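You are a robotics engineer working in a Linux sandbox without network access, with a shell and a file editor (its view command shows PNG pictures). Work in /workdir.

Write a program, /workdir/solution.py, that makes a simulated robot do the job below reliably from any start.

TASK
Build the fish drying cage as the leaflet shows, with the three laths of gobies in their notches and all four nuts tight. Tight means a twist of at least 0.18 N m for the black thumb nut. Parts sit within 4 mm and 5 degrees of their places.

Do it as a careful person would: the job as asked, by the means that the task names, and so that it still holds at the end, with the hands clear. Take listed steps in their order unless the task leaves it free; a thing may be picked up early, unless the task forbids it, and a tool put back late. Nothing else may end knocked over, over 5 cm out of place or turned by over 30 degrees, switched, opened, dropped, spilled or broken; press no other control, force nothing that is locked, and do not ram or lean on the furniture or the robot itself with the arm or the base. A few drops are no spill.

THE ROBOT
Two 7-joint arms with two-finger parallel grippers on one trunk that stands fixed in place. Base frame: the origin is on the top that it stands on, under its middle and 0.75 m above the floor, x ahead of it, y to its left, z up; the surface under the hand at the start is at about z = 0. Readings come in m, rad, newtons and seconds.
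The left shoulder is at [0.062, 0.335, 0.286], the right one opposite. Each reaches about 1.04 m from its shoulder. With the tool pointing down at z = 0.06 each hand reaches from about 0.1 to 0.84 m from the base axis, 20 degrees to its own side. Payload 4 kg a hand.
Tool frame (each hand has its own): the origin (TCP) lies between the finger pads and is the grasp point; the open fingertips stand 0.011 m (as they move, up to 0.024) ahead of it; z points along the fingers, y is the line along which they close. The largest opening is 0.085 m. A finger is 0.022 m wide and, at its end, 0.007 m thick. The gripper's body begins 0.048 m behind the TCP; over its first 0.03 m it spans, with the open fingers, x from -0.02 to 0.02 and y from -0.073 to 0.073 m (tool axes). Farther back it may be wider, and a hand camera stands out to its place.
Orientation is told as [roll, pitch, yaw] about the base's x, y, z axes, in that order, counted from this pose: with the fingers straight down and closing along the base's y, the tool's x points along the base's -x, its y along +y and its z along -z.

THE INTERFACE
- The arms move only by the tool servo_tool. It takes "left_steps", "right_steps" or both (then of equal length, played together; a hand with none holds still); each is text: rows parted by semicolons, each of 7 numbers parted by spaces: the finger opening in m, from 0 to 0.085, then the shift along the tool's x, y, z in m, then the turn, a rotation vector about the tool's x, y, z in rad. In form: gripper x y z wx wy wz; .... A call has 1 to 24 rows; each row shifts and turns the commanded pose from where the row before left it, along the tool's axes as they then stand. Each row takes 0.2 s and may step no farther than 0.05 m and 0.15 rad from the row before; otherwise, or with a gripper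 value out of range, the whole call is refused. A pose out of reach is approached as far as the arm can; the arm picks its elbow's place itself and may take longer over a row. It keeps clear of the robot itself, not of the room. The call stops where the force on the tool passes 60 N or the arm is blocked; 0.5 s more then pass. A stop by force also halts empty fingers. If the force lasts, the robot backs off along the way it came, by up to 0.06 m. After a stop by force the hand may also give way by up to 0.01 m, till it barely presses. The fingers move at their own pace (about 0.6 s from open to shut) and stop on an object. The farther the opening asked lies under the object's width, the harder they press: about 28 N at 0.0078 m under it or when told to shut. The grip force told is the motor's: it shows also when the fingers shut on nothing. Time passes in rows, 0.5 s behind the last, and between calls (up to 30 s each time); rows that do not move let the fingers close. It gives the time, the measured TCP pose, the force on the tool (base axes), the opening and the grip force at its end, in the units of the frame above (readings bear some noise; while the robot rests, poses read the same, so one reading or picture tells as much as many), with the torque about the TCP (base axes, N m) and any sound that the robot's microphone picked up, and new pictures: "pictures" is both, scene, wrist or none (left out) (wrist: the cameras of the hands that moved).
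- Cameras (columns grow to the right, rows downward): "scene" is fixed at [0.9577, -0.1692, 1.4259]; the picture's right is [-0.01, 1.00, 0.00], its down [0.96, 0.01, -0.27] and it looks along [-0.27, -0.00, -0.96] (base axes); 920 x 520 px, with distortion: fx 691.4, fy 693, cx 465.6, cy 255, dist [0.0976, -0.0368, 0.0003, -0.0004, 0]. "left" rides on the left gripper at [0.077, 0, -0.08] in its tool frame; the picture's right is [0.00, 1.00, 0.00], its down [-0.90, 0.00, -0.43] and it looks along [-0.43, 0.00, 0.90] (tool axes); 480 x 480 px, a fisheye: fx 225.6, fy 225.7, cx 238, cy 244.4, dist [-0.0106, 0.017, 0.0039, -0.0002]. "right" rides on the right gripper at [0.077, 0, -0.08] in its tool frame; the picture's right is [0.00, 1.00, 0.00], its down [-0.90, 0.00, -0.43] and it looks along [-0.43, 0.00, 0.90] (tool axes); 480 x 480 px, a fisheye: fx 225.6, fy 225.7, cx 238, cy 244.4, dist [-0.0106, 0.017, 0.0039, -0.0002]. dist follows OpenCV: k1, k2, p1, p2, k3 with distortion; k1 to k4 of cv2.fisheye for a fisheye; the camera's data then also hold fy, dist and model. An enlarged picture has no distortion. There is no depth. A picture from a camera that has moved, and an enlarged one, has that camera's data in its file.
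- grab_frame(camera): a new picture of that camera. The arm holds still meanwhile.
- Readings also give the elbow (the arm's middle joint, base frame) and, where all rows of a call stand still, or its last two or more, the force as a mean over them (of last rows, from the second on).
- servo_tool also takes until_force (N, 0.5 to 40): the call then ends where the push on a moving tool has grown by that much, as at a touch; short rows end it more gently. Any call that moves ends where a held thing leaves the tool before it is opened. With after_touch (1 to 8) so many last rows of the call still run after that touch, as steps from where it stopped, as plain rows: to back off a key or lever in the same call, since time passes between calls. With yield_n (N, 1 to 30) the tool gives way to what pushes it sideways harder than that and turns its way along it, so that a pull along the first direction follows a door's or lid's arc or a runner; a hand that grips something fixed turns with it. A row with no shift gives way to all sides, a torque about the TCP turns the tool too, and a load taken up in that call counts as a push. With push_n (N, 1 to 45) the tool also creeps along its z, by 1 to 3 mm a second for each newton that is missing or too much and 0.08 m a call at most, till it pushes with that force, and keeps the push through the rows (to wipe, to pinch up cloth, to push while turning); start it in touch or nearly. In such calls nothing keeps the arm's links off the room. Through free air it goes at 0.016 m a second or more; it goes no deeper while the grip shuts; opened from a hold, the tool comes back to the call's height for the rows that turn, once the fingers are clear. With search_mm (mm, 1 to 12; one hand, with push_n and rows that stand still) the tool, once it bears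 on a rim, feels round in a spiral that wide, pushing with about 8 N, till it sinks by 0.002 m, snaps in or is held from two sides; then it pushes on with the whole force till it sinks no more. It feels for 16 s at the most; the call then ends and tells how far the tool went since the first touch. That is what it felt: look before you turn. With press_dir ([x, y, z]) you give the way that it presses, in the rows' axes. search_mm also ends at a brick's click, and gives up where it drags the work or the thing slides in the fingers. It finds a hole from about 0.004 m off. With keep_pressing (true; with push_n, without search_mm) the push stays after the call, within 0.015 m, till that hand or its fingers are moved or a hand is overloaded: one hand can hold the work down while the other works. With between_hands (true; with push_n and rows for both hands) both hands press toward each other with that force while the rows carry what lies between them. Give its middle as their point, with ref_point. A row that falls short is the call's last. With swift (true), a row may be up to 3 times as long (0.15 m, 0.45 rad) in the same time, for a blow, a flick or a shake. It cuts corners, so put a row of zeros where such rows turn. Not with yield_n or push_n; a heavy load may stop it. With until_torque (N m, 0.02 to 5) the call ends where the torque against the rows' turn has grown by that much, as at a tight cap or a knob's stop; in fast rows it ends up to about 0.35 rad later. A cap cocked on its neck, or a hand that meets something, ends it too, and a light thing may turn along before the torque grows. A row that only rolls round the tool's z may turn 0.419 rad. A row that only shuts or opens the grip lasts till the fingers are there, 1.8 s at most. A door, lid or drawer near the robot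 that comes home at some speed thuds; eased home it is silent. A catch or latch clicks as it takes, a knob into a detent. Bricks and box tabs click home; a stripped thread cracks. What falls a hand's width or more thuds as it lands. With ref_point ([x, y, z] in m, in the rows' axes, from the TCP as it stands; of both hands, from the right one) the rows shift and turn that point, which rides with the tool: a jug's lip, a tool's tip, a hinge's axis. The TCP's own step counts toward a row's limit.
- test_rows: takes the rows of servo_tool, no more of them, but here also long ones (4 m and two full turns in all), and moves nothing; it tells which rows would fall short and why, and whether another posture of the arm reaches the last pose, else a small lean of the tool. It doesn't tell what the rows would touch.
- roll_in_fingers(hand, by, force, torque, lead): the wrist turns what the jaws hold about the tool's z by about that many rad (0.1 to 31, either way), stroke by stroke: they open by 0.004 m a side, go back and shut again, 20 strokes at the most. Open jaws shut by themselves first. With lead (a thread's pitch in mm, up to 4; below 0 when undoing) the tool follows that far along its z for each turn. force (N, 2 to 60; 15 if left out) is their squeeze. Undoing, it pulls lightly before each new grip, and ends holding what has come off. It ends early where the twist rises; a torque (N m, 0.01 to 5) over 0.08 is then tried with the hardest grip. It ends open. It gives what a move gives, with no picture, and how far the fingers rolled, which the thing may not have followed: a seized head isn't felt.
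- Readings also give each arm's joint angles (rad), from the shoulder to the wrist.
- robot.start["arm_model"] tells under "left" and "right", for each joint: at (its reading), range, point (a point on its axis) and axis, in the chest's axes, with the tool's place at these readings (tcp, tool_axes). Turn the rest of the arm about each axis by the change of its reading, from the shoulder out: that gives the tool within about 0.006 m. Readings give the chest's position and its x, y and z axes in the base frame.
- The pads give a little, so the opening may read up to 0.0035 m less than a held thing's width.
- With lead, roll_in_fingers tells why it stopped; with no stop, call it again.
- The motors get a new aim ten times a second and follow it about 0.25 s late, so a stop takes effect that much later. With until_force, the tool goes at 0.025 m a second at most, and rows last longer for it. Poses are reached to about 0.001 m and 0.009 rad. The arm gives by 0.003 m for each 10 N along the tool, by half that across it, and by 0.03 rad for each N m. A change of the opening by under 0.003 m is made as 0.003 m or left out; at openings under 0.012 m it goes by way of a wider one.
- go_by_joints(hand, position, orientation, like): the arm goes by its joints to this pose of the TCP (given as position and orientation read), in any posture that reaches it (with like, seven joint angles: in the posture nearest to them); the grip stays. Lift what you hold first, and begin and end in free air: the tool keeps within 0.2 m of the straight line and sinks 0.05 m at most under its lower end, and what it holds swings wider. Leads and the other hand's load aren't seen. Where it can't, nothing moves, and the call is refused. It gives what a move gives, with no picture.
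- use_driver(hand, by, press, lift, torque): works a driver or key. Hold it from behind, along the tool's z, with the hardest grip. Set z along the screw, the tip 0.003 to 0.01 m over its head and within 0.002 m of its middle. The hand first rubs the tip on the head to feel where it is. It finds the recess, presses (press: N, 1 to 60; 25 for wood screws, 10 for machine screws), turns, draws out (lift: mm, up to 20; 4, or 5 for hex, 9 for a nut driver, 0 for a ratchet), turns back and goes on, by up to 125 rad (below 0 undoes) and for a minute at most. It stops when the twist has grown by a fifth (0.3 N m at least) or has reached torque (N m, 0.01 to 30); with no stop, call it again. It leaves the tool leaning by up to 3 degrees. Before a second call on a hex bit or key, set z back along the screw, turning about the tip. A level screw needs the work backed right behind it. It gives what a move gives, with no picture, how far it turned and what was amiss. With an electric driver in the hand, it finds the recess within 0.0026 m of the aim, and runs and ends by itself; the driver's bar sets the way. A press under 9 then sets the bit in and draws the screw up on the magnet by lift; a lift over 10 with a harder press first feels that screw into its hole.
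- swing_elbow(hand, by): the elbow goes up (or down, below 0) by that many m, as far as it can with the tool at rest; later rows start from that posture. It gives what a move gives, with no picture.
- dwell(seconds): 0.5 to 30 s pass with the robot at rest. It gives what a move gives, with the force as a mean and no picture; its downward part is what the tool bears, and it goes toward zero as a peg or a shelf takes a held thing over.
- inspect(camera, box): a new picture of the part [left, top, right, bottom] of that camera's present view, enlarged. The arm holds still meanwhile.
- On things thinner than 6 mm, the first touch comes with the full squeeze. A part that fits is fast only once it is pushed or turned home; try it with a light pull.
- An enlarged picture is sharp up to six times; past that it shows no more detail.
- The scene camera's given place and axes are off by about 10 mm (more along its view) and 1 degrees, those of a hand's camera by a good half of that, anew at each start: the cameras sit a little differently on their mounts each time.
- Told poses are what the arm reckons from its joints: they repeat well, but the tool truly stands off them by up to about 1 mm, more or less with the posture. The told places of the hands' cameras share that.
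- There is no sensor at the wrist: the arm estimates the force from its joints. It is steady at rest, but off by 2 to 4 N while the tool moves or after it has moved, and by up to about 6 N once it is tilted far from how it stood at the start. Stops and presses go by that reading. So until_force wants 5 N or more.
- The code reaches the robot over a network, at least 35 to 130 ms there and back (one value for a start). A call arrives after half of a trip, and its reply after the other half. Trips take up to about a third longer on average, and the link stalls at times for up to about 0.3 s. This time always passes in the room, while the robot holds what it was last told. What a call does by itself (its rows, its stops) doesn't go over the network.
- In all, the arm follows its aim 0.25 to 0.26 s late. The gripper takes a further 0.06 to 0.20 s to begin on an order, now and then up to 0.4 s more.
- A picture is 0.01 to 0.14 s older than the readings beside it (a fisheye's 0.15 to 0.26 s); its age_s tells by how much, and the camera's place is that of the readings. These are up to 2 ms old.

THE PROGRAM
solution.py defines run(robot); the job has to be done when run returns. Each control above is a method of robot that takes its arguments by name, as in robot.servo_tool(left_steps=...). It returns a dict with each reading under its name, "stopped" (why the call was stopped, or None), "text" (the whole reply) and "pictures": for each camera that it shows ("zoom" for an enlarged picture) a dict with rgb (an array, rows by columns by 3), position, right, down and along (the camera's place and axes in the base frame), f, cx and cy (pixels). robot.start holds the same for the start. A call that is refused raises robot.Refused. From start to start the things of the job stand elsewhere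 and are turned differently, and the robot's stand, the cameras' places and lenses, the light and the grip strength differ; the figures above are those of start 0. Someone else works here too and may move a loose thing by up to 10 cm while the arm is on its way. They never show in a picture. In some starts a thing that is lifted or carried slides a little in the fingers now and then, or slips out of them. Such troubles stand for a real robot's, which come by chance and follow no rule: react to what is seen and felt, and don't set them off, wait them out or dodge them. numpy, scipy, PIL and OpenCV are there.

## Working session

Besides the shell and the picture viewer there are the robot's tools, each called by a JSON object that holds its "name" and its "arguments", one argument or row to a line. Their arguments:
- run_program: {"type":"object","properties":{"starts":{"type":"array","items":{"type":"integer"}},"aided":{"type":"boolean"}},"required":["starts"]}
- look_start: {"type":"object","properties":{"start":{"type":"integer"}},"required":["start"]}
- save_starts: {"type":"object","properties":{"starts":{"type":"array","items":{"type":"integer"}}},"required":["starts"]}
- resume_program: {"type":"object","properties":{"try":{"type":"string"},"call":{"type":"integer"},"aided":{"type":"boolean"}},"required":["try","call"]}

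Start 0 reads:
t: 0.0
left_position: [0.5403, 0.0578, 0.3004]
left_orientation: [0.0, 0.0, -0.002]
left_force: [0.0, 0.0, 0.0]
left_moment: [0.0, 0.0, 0.0]
left_opening: 0.0852
left_gripper_force: 0.1
left_joint angles: [0.321, 0.637, -0.405, 1.028, 0.237, 1.517, 2.475]
left_elbow: [0.298, 0.2572, 0.6251]
right_position: [0.4745, -0.357, 0.2619]
right_orientation: [0.0, 0.0, -0.001]
right_force: [0.0, 0.0, 0.0]
right_moment: [0.0, 0.0, 0.0]
right_opening: 0.0852
right_gripper_force: 0.0
right_joint angles: [0.661, 0.419, 1.045, 1.679, -0.377, 1.265, -2.679]
right_elbow: [0.2042, -0.2289, 0.6681]
chest position: [0.0001, -0.0001, 0.2859]
chest axes: [[1.0, -0.0004, 0.0], [0.0004, 1.0, 0.0], [0.0, 0.0, 1.0]]
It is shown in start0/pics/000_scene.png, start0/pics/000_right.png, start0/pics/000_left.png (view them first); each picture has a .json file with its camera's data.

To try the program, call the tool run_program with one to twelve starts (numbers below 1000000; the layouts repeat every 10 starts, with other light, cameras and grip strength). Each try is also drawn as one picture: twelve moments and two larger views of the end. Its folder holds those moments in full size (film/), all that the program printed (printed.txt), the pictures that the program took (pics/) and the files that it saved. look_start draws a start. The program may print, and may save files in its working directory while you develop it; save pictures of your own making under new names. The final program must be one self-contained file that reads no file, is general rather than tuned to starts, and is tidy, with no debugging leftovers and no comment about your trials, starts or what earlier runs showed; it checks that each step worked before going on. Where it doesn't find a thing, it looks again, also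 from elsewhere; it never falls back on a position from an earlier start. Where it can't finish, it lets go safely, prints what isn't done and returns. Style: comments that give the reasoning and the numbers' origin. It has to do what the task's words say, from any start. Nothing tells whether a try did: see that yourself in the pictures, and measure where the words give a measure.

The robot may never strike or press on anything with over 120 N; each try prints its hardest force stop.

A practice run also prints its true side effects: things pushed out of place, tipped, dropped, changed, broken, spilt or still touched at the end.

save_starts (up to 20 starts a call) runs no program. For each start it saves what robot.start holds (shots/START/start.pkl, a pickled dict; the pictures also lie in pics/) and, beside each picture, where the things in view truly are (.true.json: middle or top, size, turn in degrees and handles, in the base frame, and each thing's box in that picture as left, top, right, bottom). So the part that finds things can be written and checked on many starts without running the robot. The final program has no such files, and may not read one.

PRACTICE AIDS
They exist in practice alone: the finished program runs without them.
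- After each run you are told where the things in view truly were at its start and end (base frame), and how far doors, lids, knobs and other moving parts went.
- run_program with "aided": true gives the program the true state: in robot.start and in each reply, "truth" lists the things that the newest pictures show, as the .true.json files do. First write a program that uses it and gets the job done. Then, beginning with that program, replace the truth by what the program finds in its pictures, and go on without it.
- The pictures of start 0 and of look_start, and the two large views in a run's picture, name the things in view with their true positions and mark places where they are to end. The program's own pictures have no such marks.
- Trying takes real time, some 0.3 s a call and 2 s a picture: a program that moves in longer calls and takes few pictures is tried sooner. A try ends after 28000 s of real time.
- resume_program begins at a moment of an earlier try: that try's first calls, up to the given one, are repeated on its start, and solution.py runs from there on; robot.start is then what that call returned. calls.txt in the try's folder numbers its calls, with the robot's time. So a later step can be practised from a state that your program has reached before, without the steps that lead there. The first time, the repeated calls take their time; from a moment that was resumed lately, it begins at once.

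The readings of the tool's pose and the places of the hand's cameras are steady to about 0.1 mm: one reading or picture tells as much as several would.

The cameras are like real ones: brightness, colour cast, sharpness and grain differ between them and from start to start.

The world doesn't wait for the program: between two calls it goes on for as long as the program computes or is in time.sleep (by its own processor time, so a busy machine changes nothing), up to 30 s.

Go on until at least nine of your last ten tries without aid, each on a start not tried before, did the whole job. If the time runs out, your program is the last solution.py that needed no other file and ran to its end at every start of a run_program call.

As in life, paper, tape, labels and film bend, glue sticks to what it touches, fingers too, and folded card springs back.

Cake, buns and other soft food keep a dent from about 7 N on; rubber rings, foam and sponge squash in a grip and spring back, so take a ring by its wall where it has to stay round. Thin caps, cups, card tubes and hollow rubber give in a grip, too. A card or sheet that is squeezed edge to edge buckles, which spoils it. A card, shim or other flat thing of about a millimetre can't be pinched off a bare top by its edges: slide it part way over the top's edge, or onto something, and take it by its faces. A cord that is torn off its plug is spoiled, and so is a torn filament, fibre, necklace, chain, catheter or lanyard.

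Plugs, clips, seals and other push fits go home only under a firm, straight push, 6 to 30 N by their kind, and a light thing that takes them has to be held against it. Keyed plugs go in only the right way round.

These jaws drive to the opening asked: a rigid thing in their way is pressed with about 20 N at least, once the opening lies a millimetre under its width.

```bash
cd /workdir; ls -laR . | head -60; nproc; free -g; python3 -V; pip list 2>/dev/null | head -50
```

```text
.:
total 16
drwxr-xr-x  4 agent agent 4096 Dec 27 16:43 .
drwxr-xr-x 22 root  root  4096 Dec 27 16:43 ..
drwxr-xr-x  2 agent agent 4096 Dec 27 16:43 pics
drwxr-xr-x  3 agent agent 4096 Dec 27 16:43 start0

./pics:
total 8
drwxr-xr-x 2 agent agent 4096 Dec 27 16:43 .
drwxr-xr-x 4 agent agent 4096 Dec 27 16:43 ..

./start0:
total 12
drwxr-xr-x 3 agent agent 4096 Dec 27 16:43 .
drwxr-xr-x 4 agent agent 4096 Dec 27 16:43 ..
drwxr-xr-x 2 agent agent 4096 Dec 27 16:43 pics

./start0/pics:
total 1336
drwxr-xr-x 2 agent agent   4096 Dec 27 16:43 .
drwxr-xr-x 3 agent agent   4096 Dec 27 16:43 ..
-rw-r--r-- 1 agent agent    268 Jan  1  1970 000_left.json
-rw-r--r-- 1 agent agent 325760 Jan  1  1970 000_left.png
-rw-r--r-- 1 agent agent    274 Jan  1  1970 000_right.json
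-rw-r--r-- 1 agent agent 290006 Jan  1  1970 000_right.png
-rw-r--r-- 1 agent agent    276 Jan  1  1970 000_scene.json
-rw-r--r-- 1 agent agent 727878 Jan  1  1970 000_scene.png
2
               total        used        free      shared  buff/cache   available
Mem:               3           0           3           0           0           3
Swap:              0           0           0
Python 3.13.15
```

View /workdir/start0/pics/000_scene.png

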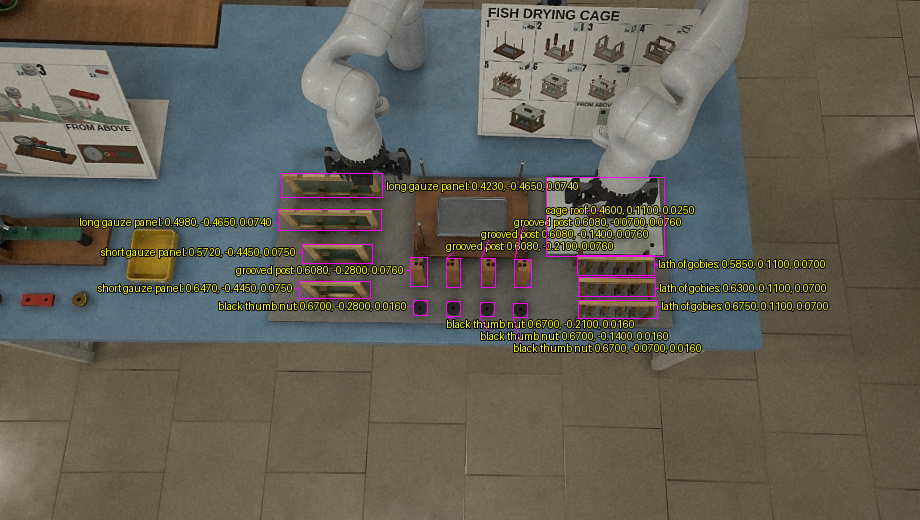

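View /workdir/start0/pics/000_right.png

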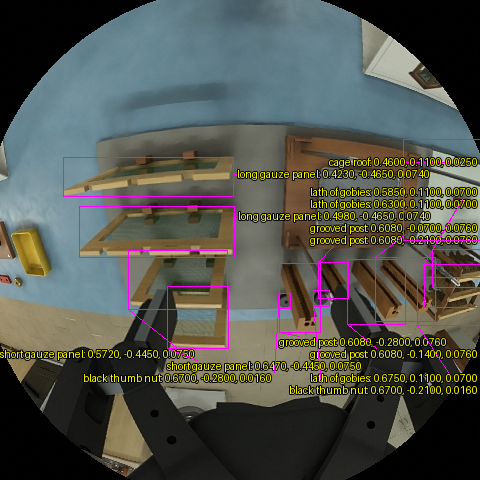

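View /workdir/start0/pics/000_left.png

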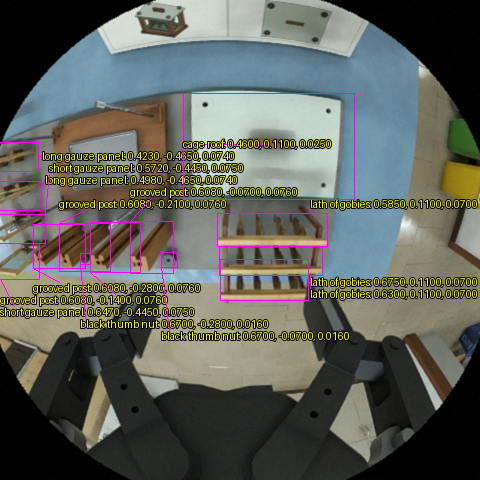

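{"name": "save_starts", "arguments": {
  "starts": [0,1,2,3,4,5,6,7,8,9]
}}

```text
shots/0: start.pkl, pics/000_scene.true.json, pics/000_right.true.json, pics/000_left.true.json
shots/1: start.pkl, pics/000_scene.true.json, pics/000_right.true.json, pics/000_left.true.json
shots/2: start.pkl, pics/000_scene.true.json, pics/000_right.true.json, pics/000_left.true.json
shots/3: start.pkl, pics/000_scene.true.json, pics/000_right.true.json, pics/000_left.true.json
shots/4: start.pkl, pics/000_scene.true.json, pics/000_right.true.json, pics/000_left.true.json
shots/5: start.pkl, pics/000_scene.true.json, pics/000_right.true.json, pics/000_left.true.json
shots/6: start.pkl, pics/000_scene.true.json, pics/000_right.true.json, pics/000_left.true.json
start 7: the simulator could not run this start; take another
shots/8: start.pkl, pics/000_scene.true.json, pics/000_right.true.json, pics/000_left.true.json
shots/9: start.pkl, pics/000_scene.true.json, pics/000_right.true.json, pics/000_left.true.json
```

```bash
cd /workdir; cat start0/pics/*.json; python3 -c "
import numpy, scipy, cv2, PIL
print(numpy.__version__, scipy.__version__, cv2.__version__, PIL.__version__)
"; python3 -c "import matplotlib; print(matplotlib.__version__)"; ls -R shots | head -40
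```

```text
{"position": [0.4642, 0.0576, 0.3801], "right": [0.0011, 1.0, -0.001], "down": [0.9029, -0.0006, 0.43], "along": [0.43, -0.0014, -0.9029], "f": 225.6, "cx": 238.0, "cy": 244.4, "fy": 225.7, "dist": [-0.0106, 0.017, 0.0039, -0.0002], "model": "fisheye", "age_s": 0.197}{"position": [0.3979, -0.3564, 0.3416], "right": [0.0015, 1.0, -0.0007], "down": [0.9026, -0.0011, 0.4304], "along": [0.4304, -0.0013, -0.9026], "f": 225.6, "cx": 238.0, "cy": 244.4, "fy": 225.7, "dist": [-0.0106, 0.017, 0.0039, -0.0002], "model": "fisheye", "age_s": 0.181}{"position": [0.9577, -0.1692, 1.4259], "right": [-0.0119, 0.9999, 0.0], "down": [0.9622, 0.0114, -0.272], "along": [-0.272, -0.0032, -0.9623], "f": 691.4, "cx": 465.6, "cy": 255.0, "fy": 693.0, "dist": [0.0976, -0.0368, 0.0003, -0.0004, 0], "model": "radial", "age_s": 0.083}2.3.5 1.16.1 4.12.0 12.3.0
shots:
0
1
2
3
4
5
6
8
9

shots/0:
pics
start.pkl

shots/0/pics:
000_left.json
000_left.png
000_left.true.json
000_right.json
000_right.png
000_right.true.json
000_scene.json
000_scene.png
000_scene.true.json

shots/1:
pics
start.pkl

shots/1/pics:
000_left.json
000_left.png
000_left.true.json
000_right.json
000_right.png
000_right.true.json
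000_scene.json
000_scene.png
000_scene.true.jsonTraceback (most recent call last):
  File "<string>", line 1, in <module>
    import matplotlib; print(matplotlib.__version__)
    ^^^^^^^^^^^^^^^^^
ModuleNotFoundError: No module named 'matplotlib'
```

```bash
cd /workdir; cat shots/0/pics/000_scene.true.json; echo; python3 -c "
import pickle
s=pickle.load(open('shots/0/start.pkl','rb'))
for k,v in s.items():
    if k=='pictures':
        for c,p in v.items(): print(c,{kk:(vv if kk!='rgb' else vv.shape) for kk,vv in p.items()})
    else: print(k,v)
"
python3 -c "
from PIL import Image
ims=[Image.open(f'shots/{i}/pics/000_scene.png') for i in [0,1,2,3,4,5,6,8,9]]
W=Image.new('RGB',(920*2,520*3))
for k,im in enumerate(ims[:6]): W.paste(im,((k%2)*920,(k//2)*520))
W.save('/tmp/a.png')
W=Image.new('RGB',(920*2,520*2))
for k,im in enumerate(ims[6:]): W.paste(im,((k%2)*920,(k//2)*520))
W.save('/tmp/b.png')
"
```

```text
{"time_s": 0.0, "things": [{"name": "grooved post", "centre": [0.608, -0.28, 0.076], "size": [0.024, 0.024, 0.135], "yaw": 90.0, "tilt": 0, "foot_top_z": [0.008, 0.143], "box": [410, 257, 427, 286]}, {"name": "grooved post", "centre": [0.608, -0.21, 0.076], "size": [0.024, 0.024, 0.135], "yaw": 180.0, "tilt": 0, "foot_top_z": [0.008, 0.143], "box": [446, 258, 460, 287]}, {"name": "grooved post", "centre": [0.608, -0.14, 0.076], "size": [0.024, 0.024, 0.135], "yaw": 90.0, "tilt": 0, "foot_top_z": [0.008, 0.143], "box": [481, 258, 495, 287]}, {"name": "grooved post", "centre": [0.608, -0.07, 0.076], "size": [0.024, 0.024, 0.135], "yaw": 180.0, "tilt": 0, "foot_top_z": [0.008, 0.143], "box": [514, 259, 531, 287]}, {"name": "long gauze panel", "centre": [0.423, -0.465, 0.074], "size": [0.186, 0.006, 0.133], "yaw": 90.0, "tilt": 3, "foot_top_z": [0.008, 0.141], "box":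 [281, 173, 382, 197]}, {"name": "long gauze panel", "centre": [0.498, -0.465, 0.074], "size": [0.186, 0.006, 0.133], "yaw": 90.0, "tilt": 3, "foot_top_z": [0.008, 0.141], "box": [278, 209, 381, 230]}, {"name": "short gauze panel", "centre": [0.572, -0.445, 0.075], "size": [0.116, 0.006, 0.133], "yaw": 90.0, "tilt": 1, "foot_top_z": [0.008, 0.141], "box": [302, 244, 372, 263]}, {"name": "short gauze panel", "centre": [0.647, -0.445, 0.075], "size": [0.116, 0.006, 0.133], "yaw": 90.0, "tilt": 1, "foot_top_z": [0.008, 0.141], "box": [299, 281, 370, 298]}, {"name": "lath of gobies", "centre": [0.675, 0.11, 0.07], "size": [0.025, 0.148, 0.106], "yaw": 180.0, "tilt": 0, "foot_top_z": [0.017, 0.123], "box": [578, 300, 657, 318]}, {"name": "lath of gobies", "centre": [0.63, 0.11, 0.07], "size": [0.025, 0.148, 0.106], "yaw": 180.0, "tilt": 0, "foot_top_z": [0.017, 0.123], "box": [578, 277, 655, 296]}, {"name": "lath of gobies", "centre": [0.585, 0.11, 0.07], "size": [0.025, 0.148, 0.106], "yaw": 180.0, "tilt": 0, "foot_top_z": [0.017, 0.123], "box": [577, 255, 654, 275]}, {"name": "cage roof", "centre": [0.46, 0.11, 0.025], "size": [0.244, 0.174, 0.033], "yaw": 90.0, "tilt": 0, "foot_top_z": [0.008, 0.041], "box": [546, 177, 664, 256]}, {"name": "black thumb nut", "centre": [0.67, -0.28, 0.016], "size": [0.028, 0.028, 0.016], "yaw": 90.0, "tilt": 0, "foot_top_z": [0.008, 0.024], "box": [413, 300, 427, 315]}, {"name": "black thumb nut", "centre": [0.67, -0.21, 0.016], "size": [0.028, 0.028, 0.016], "yaw": 90.0, "tilt": 0, "foot_top_z": [0.008, 0.024], "box": [446, 301, 460, 316]}, {"name": "black thumb nut", "centre": [0.67, -0.14, 0.016], "size": [0.028, 0.028, 0.016], "yaw": 90.0, "tilt": 0, "foot_top_z": [0.008, 0.024], "box": [480, 302, 494, 316]}, {"name": "black thumb nut",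 "centre": [0.67, -0.07, 0.016], "size": [0.028, 0.028, 0.016], "yaw": 90.0, "tilt": 0, "foot_top_z": [0.008, 0.024], "box": [513, 303, 527, 317]}]}
stopped None
text t: 0.0
left_position: [0.5403, 0.0578, 0.3004]
left_orientation: [0.0, 0.0, -0.002]
left_force: [0.0, 0.0, 0.0]
left_moment: [0.0, 0.0, 0.0]
left_opening: 0.0852
left_gripper_force: 0.1
left_joint angles: [0.321, 0.637, -0.405, 1.028, 0.237, 1.517, 2.475]
left_elbow: [0.298, 0.2572, 0.6251]
right_position: [0.4745, -0.357, 0.2619]
right_orientation: [0.0, 0.0, -0.001]
right_force: [0.0, 0.0, 0.0]
right_moment: [0.0, 0.0, 0.0]
right_opening: 0.0852
right_gripper_force: 0.0
right_joint angles: [0.661, 0.419, 1.045, 1.679, -0.377, 1.265, -2.679]
right_elbow: [0.2042, -0.2289, 0.6681]
chest position: [0.0001, -0.0001, 0.2859]
chest axes: [[1.0, -0.0004, 0.0], [0.0004, 1.0, 0.0], [0.0, 0.0, 1.0]]
t 0.0
left_position [0.5403, 0.0578, 0.3004]
left_orientation [0.0, 0.0, -0.002]
left_force [0.0, 0.0, 0.0]
left_moment [0.0, 0.0, 0.0]
left_opening 0.0852
left_gripper_force 0.1
left_joint angles [0.321, 0.637, -0.405, 1.028, 0.237, 1.517, 2.475]
left_elbow [0.298, 0.2572, 0.6251]
right_position [0.4745, -0.357, 0.2619]
right_orientation [0.0, 0.0, -0.001]
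right_force [0.0, 0.0, 0.0]
right_moment [0.0, 0.0, 0.0]
right_opening 0.0852
right_gripper_force 0.0
right_joint angles [0.661, 0.419, 1.045, 1.679, -0.377, 1.265, -2.679]
right_elbow [0.2042, -0.2289, 0.6681]
chest position [0.0001, -0.0001, 0.2859]
chest axes [[1.0, -0.0004, 0.0], [0.0004, 1.0, 0.0], [0.0, 0.0, 1.0]]
scene {'position': array([ 0.9577, -0.1692,  1.4259]), 'right': array([-0.0119,  0.9999,  0.    ]), 'down': array([ 0.9622,  0.0114, -0.272 ]), 'along': array([-0.272 , -0.0032, -0.9623]), 'f': 691.4, 'cx': 465.6, 'cy': 255.0, 'fy': 693.0, 'dist': array([ 0.0976, -0.0368,  0.0003, -0.0004,  0.    ]), 'model': 'radial', 'age_s': 0.083, 'rgb': (520, 920, 3)}
right {'position': array([ 0.3979, -0.3564,  0.3416]), 'right': array([ 1.5e-03,  1.0e+00, -7.0e-04]), 'down': array([ 0.9026, -0.0011,  0.4304]), 'along': array([ 0.4304, -0.0013, -0.9026]), 'f': 225.6, 'cx': 238.0, 'cy': 244.4, 'fy': 225.7, 'dist': array([-0.0106,  0.017 ,  0.0039, -0.0002]), 'model': 'fisheye', 'age_s': 0.181, 'rgb': (480, 480, 3)}
left {'position': array([0.4642, 0.0576, 0.3801]), 'right': array([ 0.0011,  1.    , -0.001 ]), 'down': array([ 9.029e-01, -6.000e-04,  4.300e-01]), 'along': array([ 0.43  , -0.0014, -0.9029]), 'f': 225.6, 'cx': 238.0, 'cy': 244.4, 'fy': 225.7, 'dist': array([-0.0106,  0.017 ,  0.0039, -0.0002]), 'model': 'fisheye', 'age_s': 0.197, 'rgb': (480, 480, 3)}
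arm_model {'left': {'at': [0.32201, 0.63739, -0.40492, 1.02852, 0.23719, 1.51652, 2.47558], 'range': [[-3.05433, 3.05433], [-2.19911, 2.19911], [-3.05433, 3.05433], [0.03491, 2.53073], [-3.05433, 3.05433], [-2.04204, 2.04204], [-3.05433, 3.05433]], 'point': [[0.06, 0.33, -0.1283], [0.0617, 0.3351, 0.0], [0.1825, 0.3015, 0.1691], [0.2975, 0.257, 0.3397], [0.4573, 0.1233, 0.33], [0.5403, 0.0578, 0.3243], [0.5402, 0.0576, 0.1568]], 'axis': [[0.0, 0.0, -1.0], [0.3165, 0.9486, 0.0], [0.5645, -0.1883, 0.8036], [0.5912, 0.7717, -0.2345], [0.7847, -0.6175, -0.0537], [0.6184, 0.7858, 0.0001], [0.0004, -0.0002, -1.0]], 'slides': [False, False, False, False, False, False, False], 'tcp': [0.5403, 0.0576, 0.0148], 'tool_axes': [[-1.0, 0.0007, -0.0004], [0.0007, 1.0, -0.0002], [0.0004, -0.0002, -1.0]]}, 'right': {'at': [0.66131, 0.41853, 1.04615, 1.67831, -0.37786, 1.26467, -2.67925], 'range': [[-3.05433, 3.05433], [-2.19911, 2.19911], [-3.05433, 3.05433], [0.03491, 2.53073], [-3.05433, 3.05433], [-2.04204, 2.04204], [-3.05433, 3.05433]], 'point': [[0.06, -0.33, -0.1283], [0.0633, -0.3342, 0.0], [0.1347, -0.2868, 0.1923], [0.2042, -0.2286, 0.3823], [0.384, -0.3119, 0.3174], [0.4745, -0.3569, 0.2855], [0.4747, -0.3568, 0.1181]], 'axis': [[0.0, 0.0, 1.0], [-0.6142, 0.7891, 0.0], [-0.3207, -0.2496, -0.9137], [0.3164, 0.881, -0.3517], [-0.8532, 0.4264, 0.3005], [0.4471, 0.8945, 0.0002], [-0.0008, 0.0002, 1.0]], 'slides': [False, False, False, False, False, False, False], 'tcp': [0.4748, -0.3568, -0.024], 'tool_axes': [[-1.0, 0.0012, -0.0008], [0.0012, 1.0, -0.0002], [0.0008, -0.0002, -1.0]]}}
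```

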